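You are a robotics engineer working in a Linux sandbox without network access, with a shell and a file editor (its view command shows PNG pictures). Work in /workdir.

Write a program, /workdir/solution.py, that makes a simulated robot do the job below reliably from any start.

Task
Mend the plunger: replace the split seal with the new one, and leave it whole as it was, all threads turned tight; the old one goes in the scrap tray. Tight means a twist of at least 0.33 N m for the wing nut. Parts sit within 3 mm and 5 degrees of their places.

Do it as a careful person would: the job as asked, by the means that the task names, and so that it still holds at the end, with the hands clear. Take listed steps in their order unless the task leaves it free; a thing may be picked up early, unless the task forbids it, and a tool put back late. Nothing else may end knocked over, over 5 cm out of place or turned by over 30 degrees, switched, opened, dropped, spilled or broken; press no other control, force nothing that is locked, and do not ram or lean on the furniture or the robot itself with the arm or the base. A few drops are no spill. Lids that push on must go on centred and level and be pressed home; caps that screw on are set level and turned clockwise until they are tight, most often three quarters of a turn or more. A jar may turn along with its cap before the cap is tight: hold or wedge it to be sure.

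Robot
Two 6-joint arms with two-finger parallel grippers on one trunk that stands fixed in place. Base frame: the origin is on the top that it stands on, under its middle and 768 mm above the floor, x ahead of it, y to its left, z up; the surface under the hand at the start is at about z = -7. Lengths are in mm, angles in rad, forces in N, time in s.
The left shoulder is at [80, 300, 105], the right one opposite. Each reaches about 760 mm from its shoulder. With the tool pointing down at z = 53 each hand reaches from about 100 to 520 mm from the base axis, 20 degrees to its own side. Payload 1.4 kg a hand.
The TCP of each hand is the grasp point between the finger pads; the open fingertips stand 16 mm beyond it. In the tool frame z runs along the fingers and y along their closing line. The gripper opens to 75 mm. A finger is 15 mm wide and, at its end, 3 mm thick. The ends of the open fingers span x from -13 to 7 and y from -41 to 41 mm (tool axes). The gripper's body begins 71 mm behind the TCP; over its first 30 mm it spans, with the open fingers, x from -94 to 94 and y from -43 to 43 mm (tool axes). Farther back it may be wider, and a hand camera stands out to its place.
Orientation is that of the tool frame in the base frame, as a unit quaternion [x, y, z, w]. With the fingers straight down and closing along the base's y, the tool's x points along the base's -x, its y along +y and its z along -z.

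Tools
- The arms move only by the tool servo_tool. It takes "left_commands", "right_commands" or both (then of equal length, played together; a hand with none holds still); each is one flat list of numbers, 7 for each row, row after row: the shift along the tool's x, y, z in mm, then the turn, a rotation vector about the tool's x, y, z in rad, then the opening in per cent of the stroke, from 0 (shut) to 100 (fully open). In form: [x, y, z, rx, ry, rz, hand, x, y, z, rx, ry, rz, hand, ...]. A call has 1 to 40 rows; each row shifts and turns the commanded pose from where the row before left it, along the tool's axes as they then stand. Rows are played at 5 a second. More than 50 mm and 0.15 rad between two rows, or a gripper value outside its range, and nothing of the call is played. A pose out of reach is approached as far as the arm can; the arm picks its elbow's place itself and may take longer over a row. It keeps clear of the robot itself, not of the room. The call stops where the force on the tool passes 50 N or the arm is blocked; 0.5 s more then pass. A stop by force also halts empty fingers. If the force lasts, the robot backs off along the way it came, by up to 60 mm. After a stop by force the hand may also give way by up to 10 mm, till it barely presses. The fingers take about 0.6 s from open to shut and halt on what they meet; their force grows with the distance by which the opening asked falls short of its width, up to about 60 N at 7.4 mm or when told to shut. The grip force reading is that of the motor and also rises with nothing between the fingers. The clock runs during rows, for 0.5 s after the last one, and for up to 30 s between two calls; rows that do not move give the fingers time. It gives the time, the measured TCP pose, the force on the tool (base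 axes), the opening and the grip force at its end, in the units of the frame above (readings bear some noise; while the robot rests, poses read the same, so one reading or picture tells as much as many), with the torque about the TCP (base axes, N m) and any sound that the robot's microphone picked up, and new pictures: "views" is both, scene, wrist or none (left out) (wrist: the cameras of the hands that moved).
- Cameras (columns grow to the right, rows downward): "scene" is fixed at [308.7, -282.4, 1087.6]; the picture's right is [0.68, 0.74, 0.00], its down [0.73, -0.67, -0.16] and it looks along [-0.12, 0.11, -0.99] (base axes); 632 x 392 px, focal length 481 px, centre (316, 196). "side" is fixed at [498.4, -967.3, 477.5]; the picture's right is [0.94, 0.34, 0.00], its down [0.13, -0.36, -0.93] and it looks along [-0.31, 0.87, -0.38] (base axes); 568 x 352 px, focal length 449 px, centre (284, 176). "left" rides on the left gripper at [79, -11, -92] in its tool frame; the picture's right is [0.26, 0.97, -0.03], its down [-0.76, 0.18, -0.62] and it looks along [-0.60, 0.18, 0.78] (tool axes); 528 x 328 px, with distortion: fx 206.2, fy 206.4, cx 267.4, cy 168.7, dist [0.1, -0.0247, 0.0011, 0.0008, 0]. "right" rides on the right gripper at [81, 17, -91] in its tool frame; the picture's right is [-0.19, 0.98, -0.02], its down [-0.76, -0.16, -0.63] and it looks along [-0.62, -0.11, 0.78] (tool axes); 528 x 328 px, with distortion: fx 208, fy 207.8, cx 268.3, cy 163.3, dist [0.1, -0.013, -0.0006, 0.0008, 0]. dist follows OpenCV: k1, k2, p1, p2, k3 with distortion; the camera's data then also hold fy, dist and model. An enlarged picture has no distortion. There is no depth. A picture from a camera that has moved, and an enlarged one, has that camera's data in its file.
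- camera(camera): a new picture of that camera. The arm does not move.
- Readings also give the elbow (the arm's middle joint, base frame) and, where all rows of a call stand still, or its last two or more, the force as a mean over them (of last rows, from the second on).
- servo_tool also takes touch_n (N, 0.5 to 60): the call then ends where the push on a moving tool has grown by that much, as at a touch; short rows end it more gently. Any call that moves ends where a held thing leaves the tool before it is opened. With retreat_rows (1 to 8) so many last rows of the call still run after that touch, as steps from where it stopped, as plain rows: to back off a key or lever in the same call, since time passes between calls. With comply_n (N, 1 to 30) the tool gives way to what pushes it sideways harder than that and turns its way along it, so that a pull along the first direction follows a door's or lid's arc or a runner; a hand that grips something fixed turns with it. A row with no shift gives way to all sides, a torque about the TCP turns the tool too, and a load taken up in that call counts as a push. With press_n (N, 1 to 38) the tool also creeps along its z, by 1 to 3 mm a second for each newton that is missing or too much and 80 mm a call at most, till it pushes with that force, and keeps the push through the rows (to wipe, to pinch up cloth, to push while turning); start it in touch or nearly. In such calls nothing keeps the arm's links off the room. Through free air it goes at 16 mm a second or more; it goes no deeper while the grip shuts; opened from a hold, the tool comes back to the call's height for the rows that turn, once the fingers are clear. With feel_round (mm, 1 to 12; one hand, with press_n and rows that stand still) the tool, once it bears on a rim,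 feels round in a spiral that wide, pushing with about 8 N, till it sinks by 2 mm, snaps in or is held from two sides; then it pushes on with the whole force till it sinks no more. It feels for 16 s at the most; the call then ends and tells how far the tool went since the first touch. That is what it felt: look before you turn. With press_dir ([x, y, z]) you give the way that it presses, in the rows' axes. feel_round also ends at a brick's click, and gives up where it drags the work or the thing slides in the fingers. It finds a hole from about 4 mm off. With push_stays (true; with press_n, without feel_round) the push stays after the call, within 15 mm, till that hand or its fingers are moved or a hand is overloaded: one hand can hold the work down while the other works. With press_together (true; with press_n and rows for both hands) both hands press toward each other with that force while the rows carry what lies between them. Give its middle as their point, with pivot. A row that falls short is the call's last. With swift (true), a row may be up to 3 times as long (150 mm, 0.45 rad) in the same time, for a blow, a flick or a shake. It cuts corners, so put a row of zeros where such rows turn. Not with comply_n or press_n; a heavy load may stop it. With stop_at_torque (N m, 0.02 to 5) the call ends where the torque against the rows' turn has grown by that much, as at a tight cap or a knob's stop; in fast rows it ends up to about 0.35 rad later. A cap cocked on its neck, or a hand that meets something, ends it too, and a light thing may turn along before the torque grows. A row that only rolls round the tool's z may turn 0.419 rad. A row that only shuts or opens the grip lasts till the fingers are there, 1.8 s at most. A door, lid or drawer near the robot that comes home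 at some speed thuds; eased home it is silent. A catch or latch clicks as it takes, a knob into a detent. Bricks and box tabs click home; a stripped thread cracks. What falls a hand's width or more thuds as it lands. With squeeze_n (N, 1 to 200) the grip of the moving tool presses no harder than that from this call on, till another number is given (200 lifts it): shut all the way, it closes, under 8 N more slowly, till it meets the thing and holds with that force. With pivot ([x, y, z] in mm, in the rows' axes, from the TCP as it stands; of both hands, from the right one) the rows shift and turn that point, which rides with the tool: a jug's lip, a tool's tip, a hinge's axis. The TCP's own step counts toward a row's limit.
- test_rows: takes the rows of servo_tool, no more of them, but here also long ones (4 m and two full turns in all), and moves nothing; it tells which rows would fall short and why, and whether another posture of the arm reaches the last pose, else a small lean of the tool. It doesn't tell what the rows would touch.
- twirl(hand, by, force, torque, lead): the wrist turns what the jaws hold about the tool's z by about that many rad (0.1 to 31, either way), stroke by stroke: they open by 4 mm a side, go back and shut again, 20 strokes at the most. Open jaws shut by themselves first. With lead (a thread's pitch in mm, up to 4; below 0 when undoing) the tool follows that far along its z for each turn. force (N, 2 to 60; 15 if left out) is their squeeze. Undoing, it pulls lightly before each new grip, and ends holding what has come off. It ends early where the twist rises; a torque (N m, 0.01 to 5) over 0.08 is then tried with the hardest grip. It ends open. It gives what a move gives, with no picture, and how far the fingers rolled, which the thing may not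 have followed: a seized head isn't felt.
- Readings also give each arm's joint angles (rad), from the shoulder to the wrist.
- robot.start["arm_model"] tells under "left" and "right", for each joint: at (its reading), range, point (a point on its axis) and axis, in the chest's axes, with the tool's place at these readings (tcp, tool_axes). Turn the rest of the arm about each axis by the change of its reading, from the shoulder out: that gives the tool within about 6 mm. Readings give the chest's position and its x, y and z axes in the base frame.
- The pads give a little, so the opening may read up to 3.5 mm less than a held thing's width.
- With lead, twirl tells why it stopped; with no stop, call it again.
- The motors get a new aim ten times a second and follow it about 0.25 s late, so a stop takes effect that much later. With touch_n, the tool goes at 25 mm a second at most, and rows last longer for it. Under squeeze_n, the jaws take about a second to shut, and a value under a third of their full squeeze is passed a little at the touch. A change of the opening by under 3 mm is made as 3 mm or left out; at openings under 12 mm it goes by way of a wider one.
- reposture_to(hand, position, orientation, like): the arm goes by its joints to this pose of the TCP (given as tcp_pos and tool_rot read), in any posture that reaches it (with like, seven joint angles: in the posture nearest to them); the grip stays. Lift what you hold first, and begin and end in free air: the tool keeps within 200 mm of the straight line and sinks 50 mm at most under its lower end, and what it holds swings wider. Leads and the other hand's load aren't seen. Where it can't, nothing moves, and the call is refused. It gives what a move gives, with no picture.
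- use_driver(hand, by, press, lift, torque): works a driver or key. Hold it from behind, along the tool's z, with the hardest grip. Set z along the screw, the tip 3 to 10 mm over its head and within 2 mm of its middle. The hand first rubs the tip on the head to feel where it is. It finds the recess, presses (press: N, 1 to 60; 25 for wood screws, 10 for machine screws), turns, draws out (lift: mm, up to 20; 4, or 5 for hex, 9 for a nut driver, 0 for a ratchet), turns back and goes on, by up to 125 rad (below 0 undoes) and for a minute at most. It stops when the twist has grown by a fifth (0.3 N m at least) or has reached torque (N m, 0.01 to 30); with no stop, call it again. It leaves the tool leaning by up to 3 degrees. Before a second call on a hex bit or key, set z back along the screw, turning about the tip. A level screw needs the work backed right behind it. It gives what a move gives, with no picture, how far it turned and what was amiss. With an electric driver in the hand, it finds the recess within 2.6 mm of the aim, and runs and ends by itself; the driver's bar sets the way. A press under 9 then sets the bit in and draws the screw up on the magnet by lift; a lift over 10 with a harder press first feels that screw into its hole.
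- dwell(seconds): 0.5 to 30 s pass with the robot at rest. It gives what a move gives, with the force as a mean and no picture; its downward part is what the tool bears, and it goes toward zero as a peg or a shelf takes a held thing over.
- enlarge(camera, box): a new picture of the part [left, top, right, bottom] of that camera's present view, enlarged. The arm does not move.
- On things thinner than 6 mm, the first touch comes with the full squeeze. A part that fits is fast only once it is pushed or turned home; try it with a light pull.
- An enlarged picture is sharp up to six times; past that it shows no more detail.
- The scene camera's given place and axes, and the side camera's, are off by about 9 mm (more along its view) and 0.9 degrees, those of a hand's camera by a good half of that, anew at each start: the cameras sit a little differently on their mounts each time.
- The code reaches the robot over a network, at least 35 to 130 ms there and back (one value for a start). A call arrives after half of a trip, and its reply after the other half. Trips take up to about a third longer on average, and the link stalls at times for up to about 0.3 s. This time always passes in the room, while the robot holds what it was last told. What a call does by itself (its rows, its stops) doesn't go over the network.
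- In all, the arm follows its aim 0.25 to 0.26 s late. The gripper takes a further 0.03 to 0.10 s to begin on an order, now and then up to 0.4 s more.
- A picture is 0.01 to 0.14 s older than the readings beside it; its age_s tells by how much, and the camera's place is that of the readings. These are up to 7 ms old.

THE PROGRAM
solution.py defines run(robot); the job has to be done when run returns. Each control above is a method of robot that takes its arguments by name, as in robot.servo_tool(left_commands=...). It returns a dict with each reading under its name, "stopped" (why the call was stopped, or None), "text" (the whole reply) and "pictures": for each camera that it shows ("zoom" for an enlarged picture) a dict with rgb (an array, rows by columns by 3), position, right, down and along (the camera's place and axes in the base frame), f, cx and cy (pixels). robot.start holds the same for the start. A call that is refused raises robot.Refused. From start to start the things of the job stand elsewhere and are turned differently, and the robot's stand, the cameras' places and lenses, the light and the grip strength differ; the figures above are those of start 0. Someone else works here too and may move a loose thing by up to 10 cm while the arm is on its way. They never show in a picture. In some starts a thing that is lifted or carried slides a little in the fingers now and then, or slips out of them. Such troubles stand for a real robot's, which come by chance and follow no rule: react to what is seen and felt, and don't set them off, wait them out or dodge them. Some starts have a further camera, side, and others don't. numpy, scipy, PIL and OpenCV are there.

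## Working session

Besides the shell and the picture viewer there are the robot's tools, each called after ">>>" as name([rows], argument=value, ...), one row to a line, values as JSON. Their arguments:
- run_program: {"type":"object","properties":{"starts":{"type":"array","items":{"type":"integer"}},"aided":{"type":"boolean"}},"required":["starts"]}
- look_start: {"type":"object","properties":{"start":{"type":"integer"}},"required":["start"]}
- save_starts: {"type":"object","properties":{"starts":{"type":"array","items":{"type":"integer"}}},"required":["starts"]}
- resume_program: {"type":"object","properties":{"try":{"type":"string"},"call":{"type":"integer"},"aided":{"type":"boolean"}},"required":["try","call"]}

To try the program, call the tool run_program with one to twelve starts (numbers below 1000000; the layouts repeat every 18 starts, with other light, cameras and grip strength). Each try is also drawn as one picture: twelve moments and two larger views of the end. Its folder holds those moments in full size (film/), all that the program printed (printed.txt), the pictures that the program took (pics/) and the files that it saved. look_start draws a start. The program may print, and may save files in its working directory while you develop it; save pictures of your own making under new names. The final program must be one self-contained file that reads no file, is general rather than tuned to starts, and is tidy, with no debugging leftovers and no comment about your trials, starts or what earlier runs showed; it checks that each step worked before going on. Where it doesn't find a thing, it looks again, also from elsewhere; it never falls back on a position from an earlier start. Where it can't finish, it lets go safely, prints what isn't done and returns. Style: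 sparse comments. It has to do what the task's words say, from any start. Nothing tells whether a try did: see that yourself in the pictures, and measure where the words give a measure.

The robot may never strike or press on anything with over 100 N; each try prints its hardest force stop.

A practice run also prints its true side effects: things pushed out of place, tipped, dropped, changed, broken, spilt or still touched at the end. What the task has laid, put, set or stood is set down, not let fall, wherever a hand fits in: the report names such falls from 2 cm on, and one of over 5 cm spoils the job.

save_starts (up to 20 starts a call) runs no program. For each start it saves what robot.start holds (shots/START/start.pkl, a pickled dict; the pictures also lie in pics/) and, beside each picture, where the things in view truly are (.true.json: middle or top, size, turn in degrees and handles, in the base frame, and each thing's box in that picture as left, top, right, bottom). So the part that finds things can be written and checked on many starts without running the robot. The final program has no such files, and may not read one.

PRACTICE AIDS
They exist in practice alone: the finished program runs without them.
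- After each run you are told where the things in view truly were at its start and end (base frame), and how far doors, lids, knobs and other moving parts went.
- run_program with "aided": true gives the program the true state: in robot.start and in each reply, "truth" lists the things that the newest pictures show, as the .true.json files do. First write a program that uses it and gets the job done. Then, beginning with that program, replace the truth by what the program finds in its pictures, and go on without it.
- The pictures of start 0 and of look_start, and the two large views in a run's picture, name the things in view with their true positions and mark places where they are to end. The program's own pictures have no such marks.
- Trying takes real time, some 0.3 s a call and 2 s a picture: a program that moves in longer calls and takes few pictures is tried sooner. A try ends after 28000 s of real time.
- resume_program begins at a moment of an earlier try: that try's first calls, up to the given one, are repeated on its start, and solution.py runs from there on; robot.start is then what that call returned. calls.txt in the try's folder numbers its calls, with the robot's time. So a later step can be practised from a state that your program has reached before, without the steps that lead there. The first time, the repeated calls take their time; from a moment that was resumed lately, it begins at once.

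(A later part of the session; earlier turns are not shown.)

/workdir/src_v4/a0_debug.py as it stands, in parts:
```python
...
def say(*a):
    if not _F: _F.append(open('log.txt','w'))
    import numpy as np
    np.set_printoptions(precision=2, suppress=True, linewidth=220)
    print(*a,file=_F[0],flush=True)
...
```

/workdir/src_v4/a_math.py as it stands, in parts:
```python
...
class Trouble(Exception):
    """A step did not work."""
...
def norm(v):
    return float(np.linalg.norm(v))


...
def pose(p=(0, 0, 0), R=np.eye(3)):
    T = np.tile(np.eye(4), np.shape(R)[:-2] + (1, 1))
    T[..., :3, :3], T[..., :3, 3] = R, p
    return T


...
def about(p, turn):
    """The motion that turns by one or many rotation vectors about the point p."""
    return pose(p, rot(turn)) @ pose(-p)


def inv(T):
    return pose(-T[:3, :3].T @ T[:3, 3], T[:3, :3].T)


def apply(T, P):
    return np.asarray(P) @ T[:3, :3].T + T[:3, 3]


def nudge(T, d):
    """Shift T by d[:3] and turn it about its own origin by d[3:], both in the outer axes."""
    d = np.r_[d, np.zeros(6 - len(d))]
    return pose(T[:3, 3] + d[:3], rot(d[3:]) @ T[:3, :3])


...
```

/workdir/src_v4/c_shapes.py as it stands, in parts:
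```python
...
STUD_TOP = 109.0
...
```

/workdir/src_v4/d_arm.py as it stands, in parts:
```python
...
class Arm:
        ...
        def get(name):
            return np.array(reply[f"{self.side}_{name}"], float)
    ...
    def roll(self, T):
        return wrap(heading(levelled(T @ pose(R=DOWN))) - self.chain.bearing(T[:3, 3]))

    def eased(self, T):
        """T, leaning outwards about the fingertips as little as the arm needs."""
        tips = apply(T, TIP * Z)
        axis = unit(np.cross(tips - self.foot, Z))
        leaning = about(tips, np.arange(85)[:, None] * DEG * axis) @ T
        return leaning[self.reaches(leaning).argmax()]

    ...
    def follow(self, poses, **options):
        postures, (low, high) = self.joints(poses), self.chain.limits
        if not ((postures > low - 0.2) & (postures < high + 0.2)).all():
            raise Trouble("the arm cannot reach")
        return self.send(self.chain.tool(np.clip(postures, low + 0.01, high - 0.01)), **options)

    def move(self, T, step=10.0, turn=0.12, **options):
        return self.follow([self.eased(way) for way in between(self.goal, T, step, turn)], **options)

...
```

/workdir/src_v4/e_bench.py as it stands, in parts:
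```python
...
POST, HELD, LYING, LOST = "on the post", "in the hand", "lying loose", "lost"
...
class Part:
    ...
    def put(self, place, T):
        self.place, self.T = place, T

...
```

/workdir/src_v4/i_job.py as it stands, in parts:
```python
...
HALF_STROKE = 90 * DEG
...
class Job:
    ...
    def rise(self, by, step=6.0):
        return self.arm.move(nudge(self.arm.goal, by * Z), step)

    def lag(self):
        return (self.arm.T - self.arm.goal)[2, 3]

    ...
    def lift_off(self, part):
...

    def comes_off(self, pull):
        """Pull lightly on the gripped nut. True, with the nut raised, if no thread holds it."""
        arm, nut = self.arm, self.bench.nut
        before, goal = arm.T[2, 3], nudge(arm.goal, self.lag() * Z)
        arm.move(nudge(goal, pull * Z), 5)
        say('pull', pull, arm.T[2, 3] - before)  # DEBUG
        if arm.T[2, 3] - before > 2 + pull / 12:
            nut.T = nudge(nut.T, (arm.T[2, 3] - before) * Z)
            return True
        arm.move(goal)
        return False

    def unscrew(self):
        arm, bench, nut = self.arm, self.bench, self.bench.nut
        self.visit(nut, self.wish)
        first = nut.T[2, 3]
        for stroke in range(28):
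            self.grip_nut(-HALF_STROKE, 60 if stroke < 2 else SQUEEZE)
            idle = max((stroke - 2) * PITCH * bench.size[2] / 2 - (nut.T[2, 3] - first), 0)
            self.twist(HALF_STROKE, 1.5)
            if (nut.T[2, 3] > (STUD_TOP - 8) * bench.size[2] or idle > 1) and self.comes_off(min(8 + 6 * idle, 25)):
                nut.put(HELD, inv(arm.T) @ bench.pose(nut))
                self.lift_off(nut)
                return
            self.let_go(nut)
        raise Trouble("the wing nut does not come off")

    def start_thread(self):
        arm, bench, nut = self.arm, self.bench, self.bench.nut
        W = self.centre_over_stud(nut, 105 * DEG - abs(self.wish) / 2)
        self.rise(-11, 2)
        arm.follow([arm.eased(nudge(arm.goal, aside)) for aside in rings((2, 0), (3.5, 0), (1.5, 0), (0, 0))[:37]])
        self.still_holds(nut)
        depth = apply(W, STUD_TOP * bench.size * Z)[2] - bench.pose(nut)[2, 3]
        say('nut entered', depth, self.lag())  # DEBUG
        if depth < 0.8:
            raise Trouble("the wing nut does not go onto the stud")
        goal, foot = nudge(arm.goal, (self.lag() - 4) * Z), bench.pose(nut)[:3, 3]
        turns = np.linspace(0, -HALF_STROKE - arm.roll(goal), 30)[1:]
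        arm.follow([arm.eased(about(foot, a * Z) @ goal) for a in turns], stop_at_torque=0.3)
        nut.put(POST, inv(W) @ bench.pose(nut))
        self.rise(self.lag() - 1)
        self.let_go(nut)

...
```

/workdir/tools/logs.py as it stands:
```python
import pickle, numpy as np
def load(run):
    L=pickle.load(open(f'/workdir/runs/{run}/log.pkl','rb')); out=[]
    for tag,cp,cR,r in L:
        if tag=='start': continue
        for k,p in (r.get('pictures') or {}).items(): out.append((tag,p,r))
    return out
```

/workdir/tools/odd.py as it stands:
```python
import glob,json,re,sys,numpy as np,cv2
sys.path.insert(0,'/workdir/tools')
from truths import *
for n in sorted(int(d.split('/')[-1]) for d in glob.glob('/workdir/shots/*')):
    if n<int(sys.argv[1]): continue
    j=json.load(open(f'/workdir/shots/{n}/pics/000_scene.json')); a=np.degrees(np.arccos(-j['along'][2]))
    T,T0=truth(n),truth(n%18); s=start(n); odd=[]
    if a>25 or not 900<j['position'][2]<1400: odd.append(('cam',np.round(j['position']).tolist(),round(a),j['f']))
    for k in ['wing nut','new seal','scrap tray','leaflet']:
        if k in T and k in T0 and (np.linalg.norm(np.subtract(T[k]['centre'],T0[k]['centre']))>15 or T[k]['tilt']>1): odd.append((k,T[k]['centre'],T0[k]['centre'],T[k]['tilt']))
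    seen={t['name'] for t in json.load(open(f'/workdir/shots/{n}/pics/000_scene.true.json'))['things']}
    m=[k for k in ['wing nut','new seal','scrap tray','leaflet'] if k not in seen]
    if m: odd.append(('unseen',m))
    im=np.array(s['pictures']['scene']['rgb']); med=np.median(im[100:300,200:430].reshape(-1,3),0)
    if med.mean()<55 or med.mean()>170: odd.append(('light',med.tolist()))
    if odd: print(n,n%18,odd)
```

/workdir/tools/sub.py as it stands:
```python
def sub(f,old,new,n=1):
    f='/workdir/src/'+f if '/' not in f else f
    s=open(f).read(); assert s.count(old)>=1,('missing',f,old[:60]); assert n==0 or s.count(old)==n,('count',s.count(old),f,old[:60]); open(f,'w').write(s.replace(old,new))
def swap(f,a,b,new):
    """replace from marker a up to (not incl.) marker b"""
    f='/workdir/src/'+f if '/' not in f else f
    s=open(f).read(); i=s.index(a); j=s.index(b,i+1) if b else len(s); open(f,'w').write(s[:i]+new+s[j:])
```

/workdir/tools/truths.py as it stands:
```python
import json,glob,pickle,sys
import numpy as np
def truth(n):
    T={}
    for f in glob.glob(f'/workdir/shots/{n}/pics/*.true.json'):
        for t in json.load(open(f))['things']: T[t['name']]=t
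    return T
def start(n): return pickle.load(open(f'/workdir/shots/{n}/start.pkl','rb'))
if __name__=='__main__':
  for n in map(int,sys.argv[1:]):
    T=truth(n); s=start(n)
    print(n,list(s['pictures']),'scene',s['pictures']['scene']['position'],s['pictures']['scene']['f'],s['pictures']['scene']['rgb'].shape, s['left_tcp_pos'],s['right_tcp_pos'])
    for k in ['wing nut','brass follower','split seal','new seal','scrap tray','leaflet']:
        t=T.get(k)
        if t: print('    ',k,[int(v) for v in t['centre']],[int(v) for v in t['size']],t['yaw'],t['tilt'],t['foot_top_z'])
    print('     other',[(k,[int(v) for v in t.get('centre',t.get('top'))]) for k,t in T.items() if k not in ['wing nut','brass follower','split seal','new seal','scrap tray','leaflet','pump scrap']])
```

```bash
cd /workdir; cat src/b_edges.py
```

```text
# ---------------------------------------------------------------- shapes and their edges in pictures

UNSEEN = 0.35  # what an edge point out of sight scores
ANY, WARM, COOL, DARK = range(4)  # how the inner side of an outline differs from what lies behind it
CONTRAST = np.array([[0, 0, 0], [0, 0.9, 0.7], [0, -0.9, -0.7], [-1, 0, 0]], np.float32)


class Shape:
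    """Edges to look for in pictures, and the solids that hide them."""

    def __init__(self):
        self.table = np.zeros((0, 14))
        self.drums, self.solids = [], []

    def add(self, P, along, face1, face2, kind, crease):
        columns = [np.broadcast_to(c, P.shape) for c in (P, along, face1, face2)]
        self.table = np.vstack([self.table, np.c_[np.hstack(columns), np.tile([kind, crease], (len(P), 1))]])

    def lathe(self, profile, kind=ANY):
        """A solid about the z axis; profile lists (radius, height, edge points) anticlockwise."""
        corners = np.array(profile, float)[:, :2]
        sides = np.roll(corners, -1, 0) - corners
        faces = unit(sides[:, ::-1] * [1, -1])
        for k, (r, z, n) in enumerate(profile):
            a = np.linspace(0, 2 * np.pi, n, endpoint=False)
            out = np.c_[np.cos(a), np.sin(a), 0 * a]
            self.add(r * out + z * Z, np.cross(Z, out), *(f[0] * out + f[1] * Z for f in faces[[k - 1, k]]), kind, 1)
            if sides[k, 1] > 7 and (n or profile[k + 1][2]):
                self.drums.append((corners[k], sides[k], kind))
        section = cv2.fillPoly(np.zeros((600, 200), np.uint8), [np.rint(corners * 4 + [0, 4]).astype(np.int32)], 1)
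        self.solids.append(lambda P: section[np.clip(P[..., 2] * 4 + 4.5, 0, 599).astype(int), np.minimum(
            np.hypot(P[..., 0], P[..., 1]) * 4 + 0.5, 199).astype(int)] > 0)
        return self

    def prism(self, foot, top, counts=(0, 0, 0), kind=ANY):
        """A convex solid between two anticlockwise polygons; counts are edge points for foot, top and sides."""
        foot, top = np.array(foot, float), np.array(top, float)
        up = unit(np.cross(foot[1] - foot[0], foot[2] - foot[1]))
        faces = unit(np.cross(np.roll(foot, -1, 0) - foot, top - foot))
        for ring, cap, n in zip((foot, top), (-up, up), counts):
            for a, b, face in zip(ring, np.roll(ring, -1, 0), faces):
                self.add(np.linspace(a, b, n + 2)[1:-1], unit(b - a), cap, face, kind, 0)
        for k, (a, b) in enumerate(zip(foot, top)):
            self.add(np.linspace(a, b, counts[2] + 2)[1:-1], unit(b - a), faces[k - 1], faces[k], kind, 0)
        planes = np.vstack([faces, -up, up])
        levels = (planes * np.vstack([foot, foot[0], top[0]])).sum(1)
        self.solids.append(lambda P: (P @ planes.T < levels).all(-1))
        return self

    def edges(self, eye):
        """Points, tangents, outward directions, kinds, and which points face an eye at that place."""
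        P, along, face1, face2, rest = np.split(self.table, [3, 6, 9, 12], axis=1)
        front1, front2 = (((eye - P) * face).sum(1) > 0 for face in (face1, face2))
        rim = front1 != front2
        parts = [(P, along, face1 + face2, np.where(rim, rest[:, 0], ANY), rim | (front1 & (rest[:, 1] > 0)))]
        for corner, side, kind in self.drums:
            rz = np.linspace(corner, corner + side, 7)[1:-1]
            share = (corner[0] + side[0] / side[1] * (eye[2] - corner[1])) / (np.hypot(*eye[:2]) + 1e-9)
            for sign in (-1, 1):
                a = np.arctan2(eye[1], eye[0]) + sign * np.arccos(np.clip(share, -1, 1))
                out = np.tile([np.cos(a), np.sin(a), 0], (5, 1))
                parts.append((rz[:, :1] * out + rz[:, 1:] * Z, unit(side[0] * out + side[1] * Z), out,
                              np.full(5, kind), np.full(5, abs(share) < 0.9)))
        return [np.concatenate(column) for column in zip(*parts)]


class Body:
    def __init__(self, shape, T, scale=(1, 1, 1)):
        self.shape, self.out = shape, T @ np.diag([*scale, 1])
        self.back = np.linalg.inv(self.out)

    def edges(self, eye):
        P, along, outward, kinds, facing = self.shape.edges(apply(self.back, eye[:3, 3]))
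        return apply(self.out, P), along @ self.out[:3, :3].T, outward @ self.out[:3, :3].T, kinds, facing

    def holds(self, P):
        local = apply(self.back, P)
        return np.any([inside(local) for inside in self.shape.solids], axis=0)


def in_sight(P, eye, bodies):
    steps = np.r_[1.2, np.arange(2.5, 60, 2), np.arange(62, 150, 4)]
    march = P[:, None] + unit(eye[:3, 3] - P)[:, None] * steps[:, None]
    free = np.ones(len(P), bool)
    for body in bodies:
        if body.shape.solids:
            free[free] = ~body.holds(march[free]).any(1)
    return free


def camera_pose(picture):
    axes = np.array([picture[k] for k in ("right", "down", "along")]).T
    return pose(picture["position"], Rotation.from_matrix(axes).as_matrix())


class View:
    """An enlarged picture, which has no distortion; screens are bodies that may hide others in it."""

    def __init__(self, picture, eye, screens=()):
        self.eye, self.screens = eye, list(screens)
        self.f, self.centre = picture["f"], np.array([picture["cx"], picture["cy"]]) - 0.5
        self.rgb = np.ascontiguousarray(picture["rgb"], np.uint8)
        self.size = np.array(self.rgb.shape[1::-1])
        self.hidden = np.zeros(self.rgb.shape[:2], bool)
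        r, g, b = cv2.split(np.log(cv2.GaussianBlur(self.rgb.astype(np.float32), (0, 0), 0.8) + 40))
        self.tones = cv2.merge([(r + g + b) / 3, r - g, (r + g) / 2 - b])

    def project(self, P):
        local = apply(inv(self.eye), P)
        return self.centre + self.f * local[..., :2] / np.maximum(local[..., 2:], 1)

    def grain(self, P):
        """Millimetres a pixel at these points."""
        return apply(inv(self.eye), P)[..., 2] / self.f

    def on_level(self, pixels, z):
        flat = (np.asarray(pixels, float) - self.centre) / self.f
        rays = np.concatenate([flat, np.ones_like(flat[..., :1])], -1) @ self.eye[:3, :3].T
        return self.eye[:3, 3] + rays * (z - self.eye[2, 3]) / np.minimum(rays[..., 2:], -1e-3)

    def ground(self, z):
        return self.on_level(np.dstack(np.meshgrid(*map(np.arange, self.size))), z)

    def covered(self, clouds):
        """The pixels that the convex hulls of these point clouds cover."""
        mask = np.zeros(self.hidden.shape, np.uint8)
        for P in clouds:
            P = P[self.grain(P) * self.f > 10]
            if len(P):
                cv2.fillConvexPoly(mask, cv2.convexHull(np.rint(self.project(P)).astype(np.int32)), 1)
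        return mask > 0

    def shows(self, pixels, margin=3):
        return ((pixels >= margin) & (pixels < self.size - margin)).all(-1)

    def sample(self, image, P):
        """An image of this view at a grid of points; zero where they are out of the picture."""
        return cv2.remap(image.astype(np.float32), self.project(P).astype(np.float32), None, cv2.INTER_LINEAR, borderValue=0)

    def steps_across(self, edge, reach):
        """Offsets and strengths of the four clearest steps in tone along each normal of an outline."""
        offsets = np.arange(-reach - 2, reach + 3)
        line = edge.pixels[:, None] + offsets[:, None] * edge.normals[:, None]
        aside = (edge.normals[:, ::-1] * [-1, 1])[:, None]
        tones = sum(cv2.remap(self.tones, (line + k * aside).astype(np.float32), None, cv2.INTER_LINEAR,
                              borderMode=cv2.BORDER_REPLICATE) for k in (-2.4, -1.2, 0, 1.2, 2.4)) / 5
        fall = tones[:, :-2] - tones[:, 2:]
        rise = np.where(edge.kinds[:, None] == ANY, np.linalg.norm(fall, axis=2),
                        2 * (fall * CONTRAST[edge.kinds][:, None]).sum(2))
        before, here, after = rise[:, :-2], rise[:, 1:-1], rise[:, 2:]
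        peaks = np.where((here >= before) & (here > after) & (here > 0.03), here, 0)
        exact = offsets[2:-2] + 0.5 * (after - before) / np.maximum(2 * here - before - after, 1e-6)
        best = np.argsort(-peaks, axis=1)[:, :4]
        return np.take_along_axis(exact, best, 1), np.take_along_axis(peaks, best, 1)

    def edge_maps(self, kinds, slack):
        """By kind and by sixteen directions, how clear such an edge lies within slack pixels; at half size."""
        tones = cv2.GaussianBlur(self.tones, (0, 0), 0.7)
        gx, gy = (cv2.Sobel(tones, -1, k, 1 - k, scale=0.25)[::2, ::2] for k in (1, 0))
        disc = cv2.getStructuringElement(cv2.MORPH_ELLIPSE, (2 * int(round(slack / 2.5)) + 1,) * 2)
        maps = np.zeros((4, 16, *gx.shape[:2]), np.float32)
        for kind in set(kinds):
            if kind == ANY:
                xx, yy, xy = (gx * gx).sum(2), (gy * gy).sum(2), (gx * gy).sum(2)
                size, facing, period = np.sqrt(xx + yy), 0.5 * np.arctan2(2 * xy, xx - yy), np.pi
            else:
                u, v = -gx @ CONTRAST[kind], -gy @ CONTRAST[kind]
                size, facing, period = 2 * np.hypot(u, v), np.arctan2(v, u), 2 * np.pi
            clear = np.clip((size - 0.025) / 0.12, 0, 1)
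            for k in range(16):
                near = clear * np.clip(1.3 - np.abs(wrap(facing - k * np.pi / 8, period)) / 0.4, 0, 1)
                maps[kind, k] = cv2.GaussianBlur(cv2.dilate(near.astype(np.float32), disc), (0, 0), slack / 4 + 0.3)
        maps[..., self.hidden[::2, ::2]] = UNSEEN
        return maps


class Outline:
    """The edge points of some bodies that a view shows. Many points on one straight line weigh as few."""

    def __init__(self, view, bodies):
        P, along, outward, kinds, facing = map(np.concatenate, zip(*(body.edges(view.eye) for body in bodies)))
        pixels, grain = view.project(P), view.grain(P)
        index = np.flatnonzero(facing & view.shows(pixels) & (grain * view.f > 20))
        index = index[in_sight(P[index] + 0.4 * unit(outward[index]), view.eye, [*bodies, *view.screens])]
        along, outward = (view.project(P[index] + 0.1 * v[index]) - pixels[index] for v in (along, outward))
        normals = unit(along)[:, ::-1] * [-1, 1]
        self.normals = normals * np.where((normals * outward).sum(1) < 0, -1, 1)[:, None]
        self.sectors = np.rint(np.arctan2(self.normals[:, 1], self.normals[:, 0]) * 8 / np.pi).astype(int) % 16
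        self.view, self.index, self.points, self.pixels = view, index, P[index], pixels[index]
        self.kinds, self.grain = kinds[index].astype(int), grain[index]
        levels = self.normals @ self.pixels.T * self.grain[:, None]
        in_line = (np.abs(levels - np.diag(levels)[:, None]) < 1.2) & (np.abs(self.normals @ self.normals.T) > 0.97)
        weights = np.minimum(18 / np.maximum(in_line.sum(1), 1), 1)
        self.weights = (weights / max(weights.sum(), 88)).astype(np.float32)

    def share_met(self, within=0.5):
        """The share of the points that have an edge within so many millimetres."""
        if len(self.index) < 12:
            return 0.0
        width = np.maximum(within / self.grain, 1.2)
        offsets, strength = self.view.steps_across(self, int(width.max()) + 2)
        return float(((np.abs(offsets) < width[:, None]) & (strength > 0.045)).any(1) @ self.weights)


def sweep(view, choices, reach, slack):
    """Slide each choice of bodies over the picture; lists (score, its number, its level shift), best first."""
    edges = [(k, edge) for k, edge in enumerate(Outline(view, bodies) for bodies in choices) if len(edge.index) > 12]
    if not edges:
        return []
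    grain = np.median(edges[0][1].grain)
    n = int(reach / grain / 2) + 1
    maps = view.edge_maps(np.concatenate([edge.kinds for _, edge in edges]), slack / grain)
    maps = np.pad(maps, [(0, 0), (0, 0), (n, n), (n, n)], constant_values=UNSEEN)
    found = []
    for k, edge in edges:
        total = sum(weight * maps[kind, sector, v:v + 2 * n + 1, u:u + 2 * n + 1] for weight, kind, sector, (u, v)
                    in zip(edge.weights, edge.kinds, edge.sectors, np.rint(edge.pixels / 2).astype(int)))
        _, score, _, cell = cv2.minMaxLoc(total)
        middle = np.median(edge.points, axis=0)
        there = view.on_level(view.project(middle) + 2 * (np.array(cell) - n), middle[2])
        found.append((score, k, there - middle))
    return sorted(found, key=lambda entry: -entry[0])


def outlines(views, build, spread, x):
    """The outlines of build(x), each with the slopes of its pixels against x, in units of the spread."""
    bodies, shifted = build(x), [build(x + 1e-3 * step) for step in np.diag(spread)]
    found = []
    for view in views:
        edge = Outline(view, bodies)
        if len(edge.index) > 5:
            moved = [np.vstack([body.edges(view.eye)[0] for body in other])[edge.index] for other in shifted]
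            found.append((edge, (view.project(moved) - edge.pixels) / 1e-3))
    return found


def search(view, build, spread, slacks=(5, 2.5, 1.2)):
    """A rough x for fit()."""
    spread = np.asarray(spread, float)
    x = np.zeros(len(spread))
    crowd = scatter(x)
    for slack in slacks:
        for edge, slopes in outlines([view], build, spread, x):
            maps = view.edge_maps(edge.kinds, slack / np.median(edge.grain))
            rows, columns = maps.shape[2:]
            pixels, slopes = edge.pixels.astype(np.float32), slopes.astype(np.float32)

            def merit(tried):
                steps = (tried - x / spread).astype(np.float32)
                u, v = ((pixels[:, k] + steps @ slopes[..., k] + 1).astype(np.int32) >> 1 for k in (0, 1))
                inside = (u >= 0) & (u < columns) & (v >= 0) & (v < rows)
                cells = ((edge.kinds * 16 + edge.sectors) * rows + v) * columns + u
                return np.where(inside, maps.take(cells, mode="clip"), UNSEEN) @ edge.weights - 0.002 * (tried ** 2).sum(1)

            crowd, _ = evolve(merit, crowd, 4)
            x = crowd[0] * spread
    return x


def fit(views, build, spread, x, reaches=(1.6, 0.9, 0.5)):
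    """Refine x, which lies about zero with the given spread, till the bodies build(x) lie on the pictures' edges."""
    spread, x = np.asarray(spread, float), np.array(x, float)
    for reach in reaches:
        parts = []
        for edge, slopes in outlines(views, build, spread, x):
            width = np.maximum(reach / edge.grain, 1.2 + min(reach, 2))
            parts.append(((slopes * edge.normals).sum(2).T, width, *edge.view.steps_across(edge, int(width.max()) + 2)))
        if not parts:
            break
        slopes, width, offsets, strength = map(np.concatenate, zip(*parts))
        strength = strength / (strength + 0.1)
        step, rows = np.zeros(len(x)), np.arange(len(width))
        for narrowing in (1, 1, 1, 0.8, 0.8, 0.6, 0.6, 0.6):
            misses = offsets - (slopes @ step)[:, None]
            trust = strength / (1 + (misses / (0.7 * narrowing * width[:, None])) ** 2) ** 2
            pick = trust.argmax(1)
            weight = trust[rows, pick] / (0.7 * width) ** 2
            step = np.linalg.solve(slopes.T @ (slopes * weight[:, None]) + np.eye(len(x)),
                                   slopes.T @ (weight * offsets[rows, pick]) - x / spread)
        x += step * spread
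    return x


def locate(views, build, spread, slacks=(5, 2.5, 1.2), within=0.5):
    """The x for which build(x) suits the views best, and the share of its edges that the first view bears out."""
    x = fit(views, build, spread, search(views[0], build, spread, slacks), within * np.array([3.2, 1.8, 1]))
    return x, Outline(views[0], build(x)).share_met(within)
```

```bash
cd /workdir && python3 - <<'EOF'
import sys,cv2,json,numpy as np
sys.path.insert(0,'tools')
from truths import *
out=[]
for n in [209,227,443,497,11,353,119,263,515,479,299,533]:
    s=start(n); p=s['pictures']['scene']; im=np.array(p['rgb'])
    c=np.array([340,60,20.])-np.array(p['position']); u=p['cx']+p['f']*(c@np.array(p['right']))/(c@np.array(p['along'])); v=p['cy']+p['f']*(c@np.array(p['down']))/(c@np.array(p['along']))
    k=(c@np.array(p['along']))/p['f']*(0.9 if n not in(479,299,263,515) else 0.45)
    M=np.array([[k,0,170-k*u],[0,k,150-k*v]])
    w=cv2.warpAffine(im,M,(340,300),flags=cv2.INTER_CUBIC); cv2.putText(w,str(n),(3,14),0,0.5,(0,255,255),1); out.append(w)
cv2.imwrite('/tmp/m.png',np.vstack([np.hstack(out[i:i+4]) for i in (0,4,8)])[...,::-1])
print({k:(t.get('centre'),t.get('tilt')) for k,t in truth(479).items()})
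EOF
```

```text
{'new seal': ([372.0, 155.0, 7.0], 0), 'brass follower': ([243.0, 268.0, 95.0], 0), 'wing nut': ([243.0, 268.0, 122.0], 0), 'split seal': ([243.0, 268.0, 86.0], 0), 'pump scrap': (None, None), 'pump barrel': ([580.0, -254.0, 151.0], 0), 'leaflet': ([606.0, 234.0, 146.0], 0), 'scrap tray': ([142.0, 517.0, 12.0], 0)}
```

View /tmp/m.png

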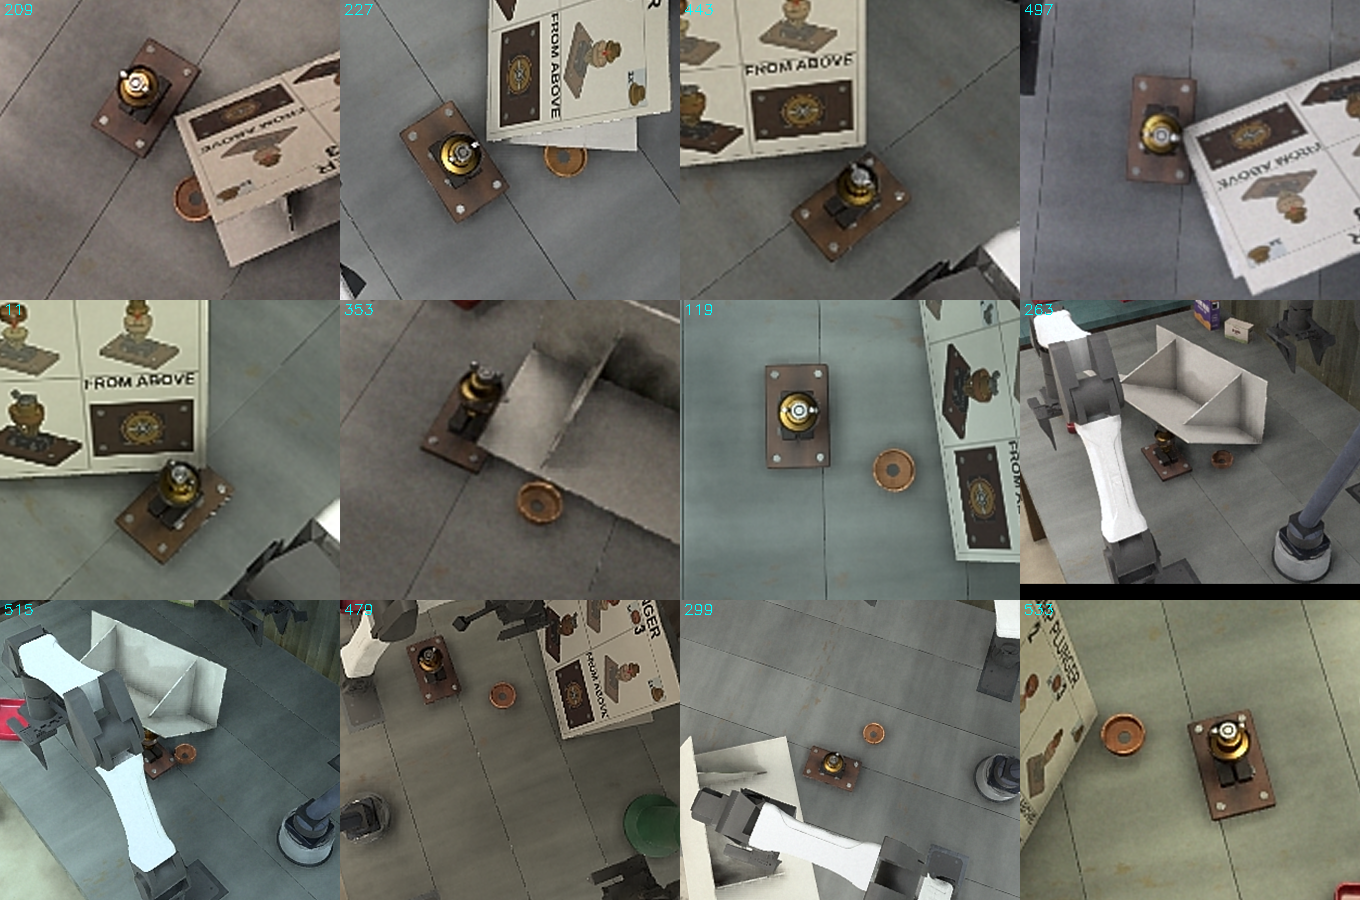

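```bash
cd /workdir; cat tools/lib.py | head -20; python3 - <<'EOF'
import sys,numpy as np
sys.path.insert(0,'tools')
from truths import *
F={'R':np.array([80,-300]),'L':np.array([80,300])}
for n in list(range(18))+[479]:
    T=truth(n if n!=11 else 47); P={k:np.array(T[k]['centre'][:2]) for k in ['wing nut','new seal','scrap tray']}
    a=min(F,key=lambda s:np.linalg.norm(F[s]-P['wing nut'])); o='L' if a=='R' else 'R'
    r=lambda s:[int(np.linalg.norm(F[s]-p)) for p in P.values()]
    b=[int(np.degrees(np.arctan2(*(p-F[a])[::-1]))) for p in P.values()]
    print(n,a,r(a),b,'other',r(o),'d seal',int(np.linalg.norm(P['new seal']-P['wing nut'])),'d tray',int(np.linalg.norm(P['scrap tray']-P['wing nut'])),'mast',[int(np.linalg.norm(p)) for p in P.values()],'nut z',T['wing nut']['centre'][2],'size',T['new seal']['size'])
EOF
```

```text
import sys,glob,time,pickle; sys.path[:0]=['/workdir/tools','/workdir/exp']
from logs import load; from montage import montage; from truths import truth,start
for _f in sorted(glob.glob('/workdir/src/*.py')): exec(compile(open(_f).read(),_f,'exec'))
np.set_printoptions(precision=2, suppress=True, linewidth=200)
def kept(run):
    out=[]
    with open(f'/workdir/runs/{run}/keep.pkl','rb') as f:
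        try:
            while 1: out.append(pickle.load(f))
        except EOFError: return out
class Fake:
    def __init__(s,n): s.start=start(n)

def unview(d):
    rgb=cv2.imdecode(d['jpg'],1); S=[STAND,NUT,SEAL,FOLLOWER,FINGERS[1],FINGERS[-1]]
    v=View(dict(f=d['f'],cx=d['centre'][0]+.5,cy=d['centre'][1]+.5,rgb=rgb),d['eye'],[Body(S[k],T) for k,T in d['screens']])
    v.hidden=np.unpackbits(d['hidden'])[:v.hidden.size].reshape(v.hidden.shape)>0
    return v
0 R [254, 295, 184] [27, -14, 76] other [534, 733, 423] d seal 200 d tray 193 mast [357, 524, 172] nut z 109.0 size [59.0, 57.0, 18.0]
1 R [267, 328, 152] [21, 4, 61] other [562, 659, 471] d seal 103 d tray 182 mast [387, 490, 225] nut z 112.0 size [54.0, 53.0, 17.0]
2 R [265, 186, 329] [60, 40, 43] other [392, 500, 445] d seal 110 d tray 109 mast [223, 286, 329] nut z 99.0 size [57.0, 56.0, 16.0]
3 R [256, 178, 162] [8, -11, 52] other [614, 660, 481] d seal 109 d tray 177 mast [422, 422, 247] nut z 123.0 size [56.0, 54.0, 20.0]
4 R [164, 260, 321] [39, 29, 59] other [512, 523, 360] d seal 102 d tray 177 mast [285, 351, 242] nut z 99.0 size [47.0, 46.0, 16.0]
5 R [273, 328, 202] [20, 0, 58] other [566, 681, 439] d seal 116 d tray 170 mast [394, 504, 224] nut z 107.0 size [55.0, 53.0, 18.0]
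6 R [300, 291, 570] [58, 26, 65] other [379, 537, 253] d seal 161 d tray 275 mast [243, 381, 387] nut z 100.0 size [55.0, 53.0, 16.0]
7 R [136, 138, 260] [27, -29, 76] other [550, 679, 352] d seal 132 d tray 198 mast [310, 419, 150] nut z 90.0 size [48.0, 47.0, 15.0]
8 L [129, 379, 170] [-28, -43, 85] other [549, 433, 770] d seal 256 d tray 253 mast [307, 354, 478] nut z 93.0 size [48.0, 47.0, 16.0]
9 R [280, 196, 550] [51, 80, 65] other [420, 407, 253] d seal 145 d tray 286 mast [268, 154, 370] nut z 104.0 size [46.0, 45.0, 16.0]
10 R [259, 293, 415] [34, 13, 69] other [501, 604, 256] d seal 106 d tray 252 mast [331, 433, 242] nut z 102.0 size [53.0, 51.0, 16.0]
11 L [343, 369, 524] [-34, -51, -9] other [494, 386, 726] d seal 108 d tray 256 mast [378, 310, 632] nut z 94.0 size [48.0, 47.0, 15.0]
12 R [213, 138, 139] [83, 58, -40] other [388, 487, 699] d seal 106 d tray 314 mast [135, 237, 432] nut z 101.0 size [49.0, 48.0, 16.0]
13 L [205, 319, 249] [-41, -65, -4] other [490, 336, 633] d seal 157 d tray 150 mast [287, 212, 433] nut z 101.0 size [51.0, 50.0, 15.0]
14 R [271, 146, 392] [59, 22, 78] other [392, 560, 228] d seal 177 d tray 164 mast [229, 325, 179] nut z 90.0 size [48.0, 47.0, 15.0]
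15 L [280, 310, 423] [-18, -49, 27] other [578, 416, 878] d seal 162 d tray 301 mast [407, 289, 672] nut z 106.0 size [50.0, 49.0, 18.0]
16 R [326, 145, 581] [55, 30, 67] other [379, 540, 234] d seal 204 d tray 270 mast [266, 305, 386] nut z 105.0 size [56.0, 55.0, 17.0]
17 R [329, 441, 198] [7, 2, 69] other [645, 730, 421] d seal 116 d tray 292 mast [481, 592, 189] nut z 110.0 size [51.0, 50.0, 17.0]
479 L [166, 326, 225] [-11, -26, 74] other [590, 540, 819] d seal 171 d tray 268 mast [361, 403, 536] nut z 122.0 size [59.0, 57.0, 19.0]
```

```bash
cd /workdir && cat > /tmp/e2.py <<'EOF'
exec(open('tools/sub.py').read())
swap('i_job.py', '''        depth = apply(W, STUD_TOP * bench.size * Z)[2] - bench.pose(nut)[2, 3]
''', '''        self.rise(self.lag() - 1)
''', '''        say('nut entered', apply(W, STUD_TOP * bench.size * Z)[2] - bench.pose(nut)[2, 3], self.lag())  # DEBUG
        goal, foot = nudge(arm.goal, (self.lag() - 4) * Z), bench.pose(nut)[:3, 3]
        turns = np.linspace(0, -HALF_STROKE - arm.roll(goal), 30)[1:]
        arm.follow([arm.eased(about(foot, a * Z) @ goal) for a in turns], stop_at_torque=0.3)
        nut.put(POST, inv(W) @ bench.pose(nut))
        if self.comes_off(8):
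            raise Trouble("the wing nut has not caught the thread")
''')
swap('i_job.py', '''    def comes_off(self, pull):''', '''    def unscrew(self):''', '''    def comes_off(self, pull):
        """Pull lightly on the gripped nut. True, with the nut in the hand, if no thread holds it."""
        arm, nut = self.arm, self.bench.nut
        before, goal = arm.T, nudge(arm.goal, self.lag() * Z)
        arm.move(nudge(goal, pull * Z), 5)
        say('pull', pull, (arm.T - before)[2, 3])  # DEBUG
        if (arm.T - before)[2, 3] > 2 + pull / 12:
            nut.put(HELD, inv(before) @ self.bench.pose(nut))
        else:
            arm.move(goal)
        return nut.place == HELD

''')
sub('i_job.py', '''                nut.put(HELD, inv(arm.T) @ bench.pose(nut))
                self.lift_off(nut)
''', '''                self.lift_off(nut)
''')
EOF
python3 /tmp/e2.py && sh tools/mk.sh && sed -n '/def comes_off/,/def run_down/p' src/i_job.py
```

```text
    def comes_off(self, pull):
        """Pull lightly on the gripped nut. True, with the nut in the hand, if no thread holds it."""
        arm, nut = self.arm, self.bench.nut
        before, goal = arm.T, nudge(arm.goal, self.lag() * Z)
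        arm.move(nudge(goal, pull * Z), 5)
        say('pull', pull, (arm.T - before)[2, 3])  # DEBUG
        if (arm.T - before)[2, 3] > 2 + pull / 12:
            nut.put(HELD, inv(before) @ self.bench.pose(nut))
        else:
            arm.move(goal)
        return nut.place == HELD

    def unscrew(self):
        arm, bench, nut = self.arm, self.bench, self.bench.nut
        self.visit(nut, self.wish)
        first = nut.T[2, 3]
        for stroke in range(28):
            self.grip_nut(-HALF_STROKE, 60 if stroke < 2 else SQUEEZE)
            idle = max((stroke - 2) * PITCH * bench.size[2] / 2 - (nut.T[2, 3] - first), 0)
            self.twist(HALF_STROKE, 1.5)
            if (nut.T[2, 3] > (STUD_TOP - 8) * bench.size[2] or idle > 1) and self.comes_off(min(8 + 6 * idle, 25)):
                self.lift_off(nut)
                return
            self.let_go(nut)
        raise Trouble("the wing nut does not come off")

    def start_thread(self):
        arm, bench, nut = self.arm, self.bench, self.bench.nut
        W = self.centre_over_stud(nut, 105 * DEG - abs(self.wish) / 2)
        self.rise(-11, 2)
        arm.follow([arm.eased(nudge(arm.goal, aside)) for aside in rings((2, 0), (3.5, 0), (1.5, 0), (0, 0))[:37]])
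        self.still_holds(nut)
        say('nut entered', apply(W, STUD_TOP * bench.size * Z)[2] - bench.pose(nut)[2, 3], self.lag())  # DEBUG
        goal, foot = nudge(arm.goal, (self.lag() - 4) * Z), bench.pose(nut)[:3, 3]
        turns = np.linspace(0, -HALF_STROKE - arm.roll(goal), 30)[1:]
        arm.follow([arm.eased(about(foot, a * Z) @ goal) for a in turns], stop_at_torque=0.3)
        nut.put(POST, inv(W) @ bench.pose(nut))
        if self.comes_off(8):
            raise Trouble("the wing nut has not caught the thread")
        self.rise(self.lag() - 1)
        self.let_go(nut)

    def run_down(self):
```

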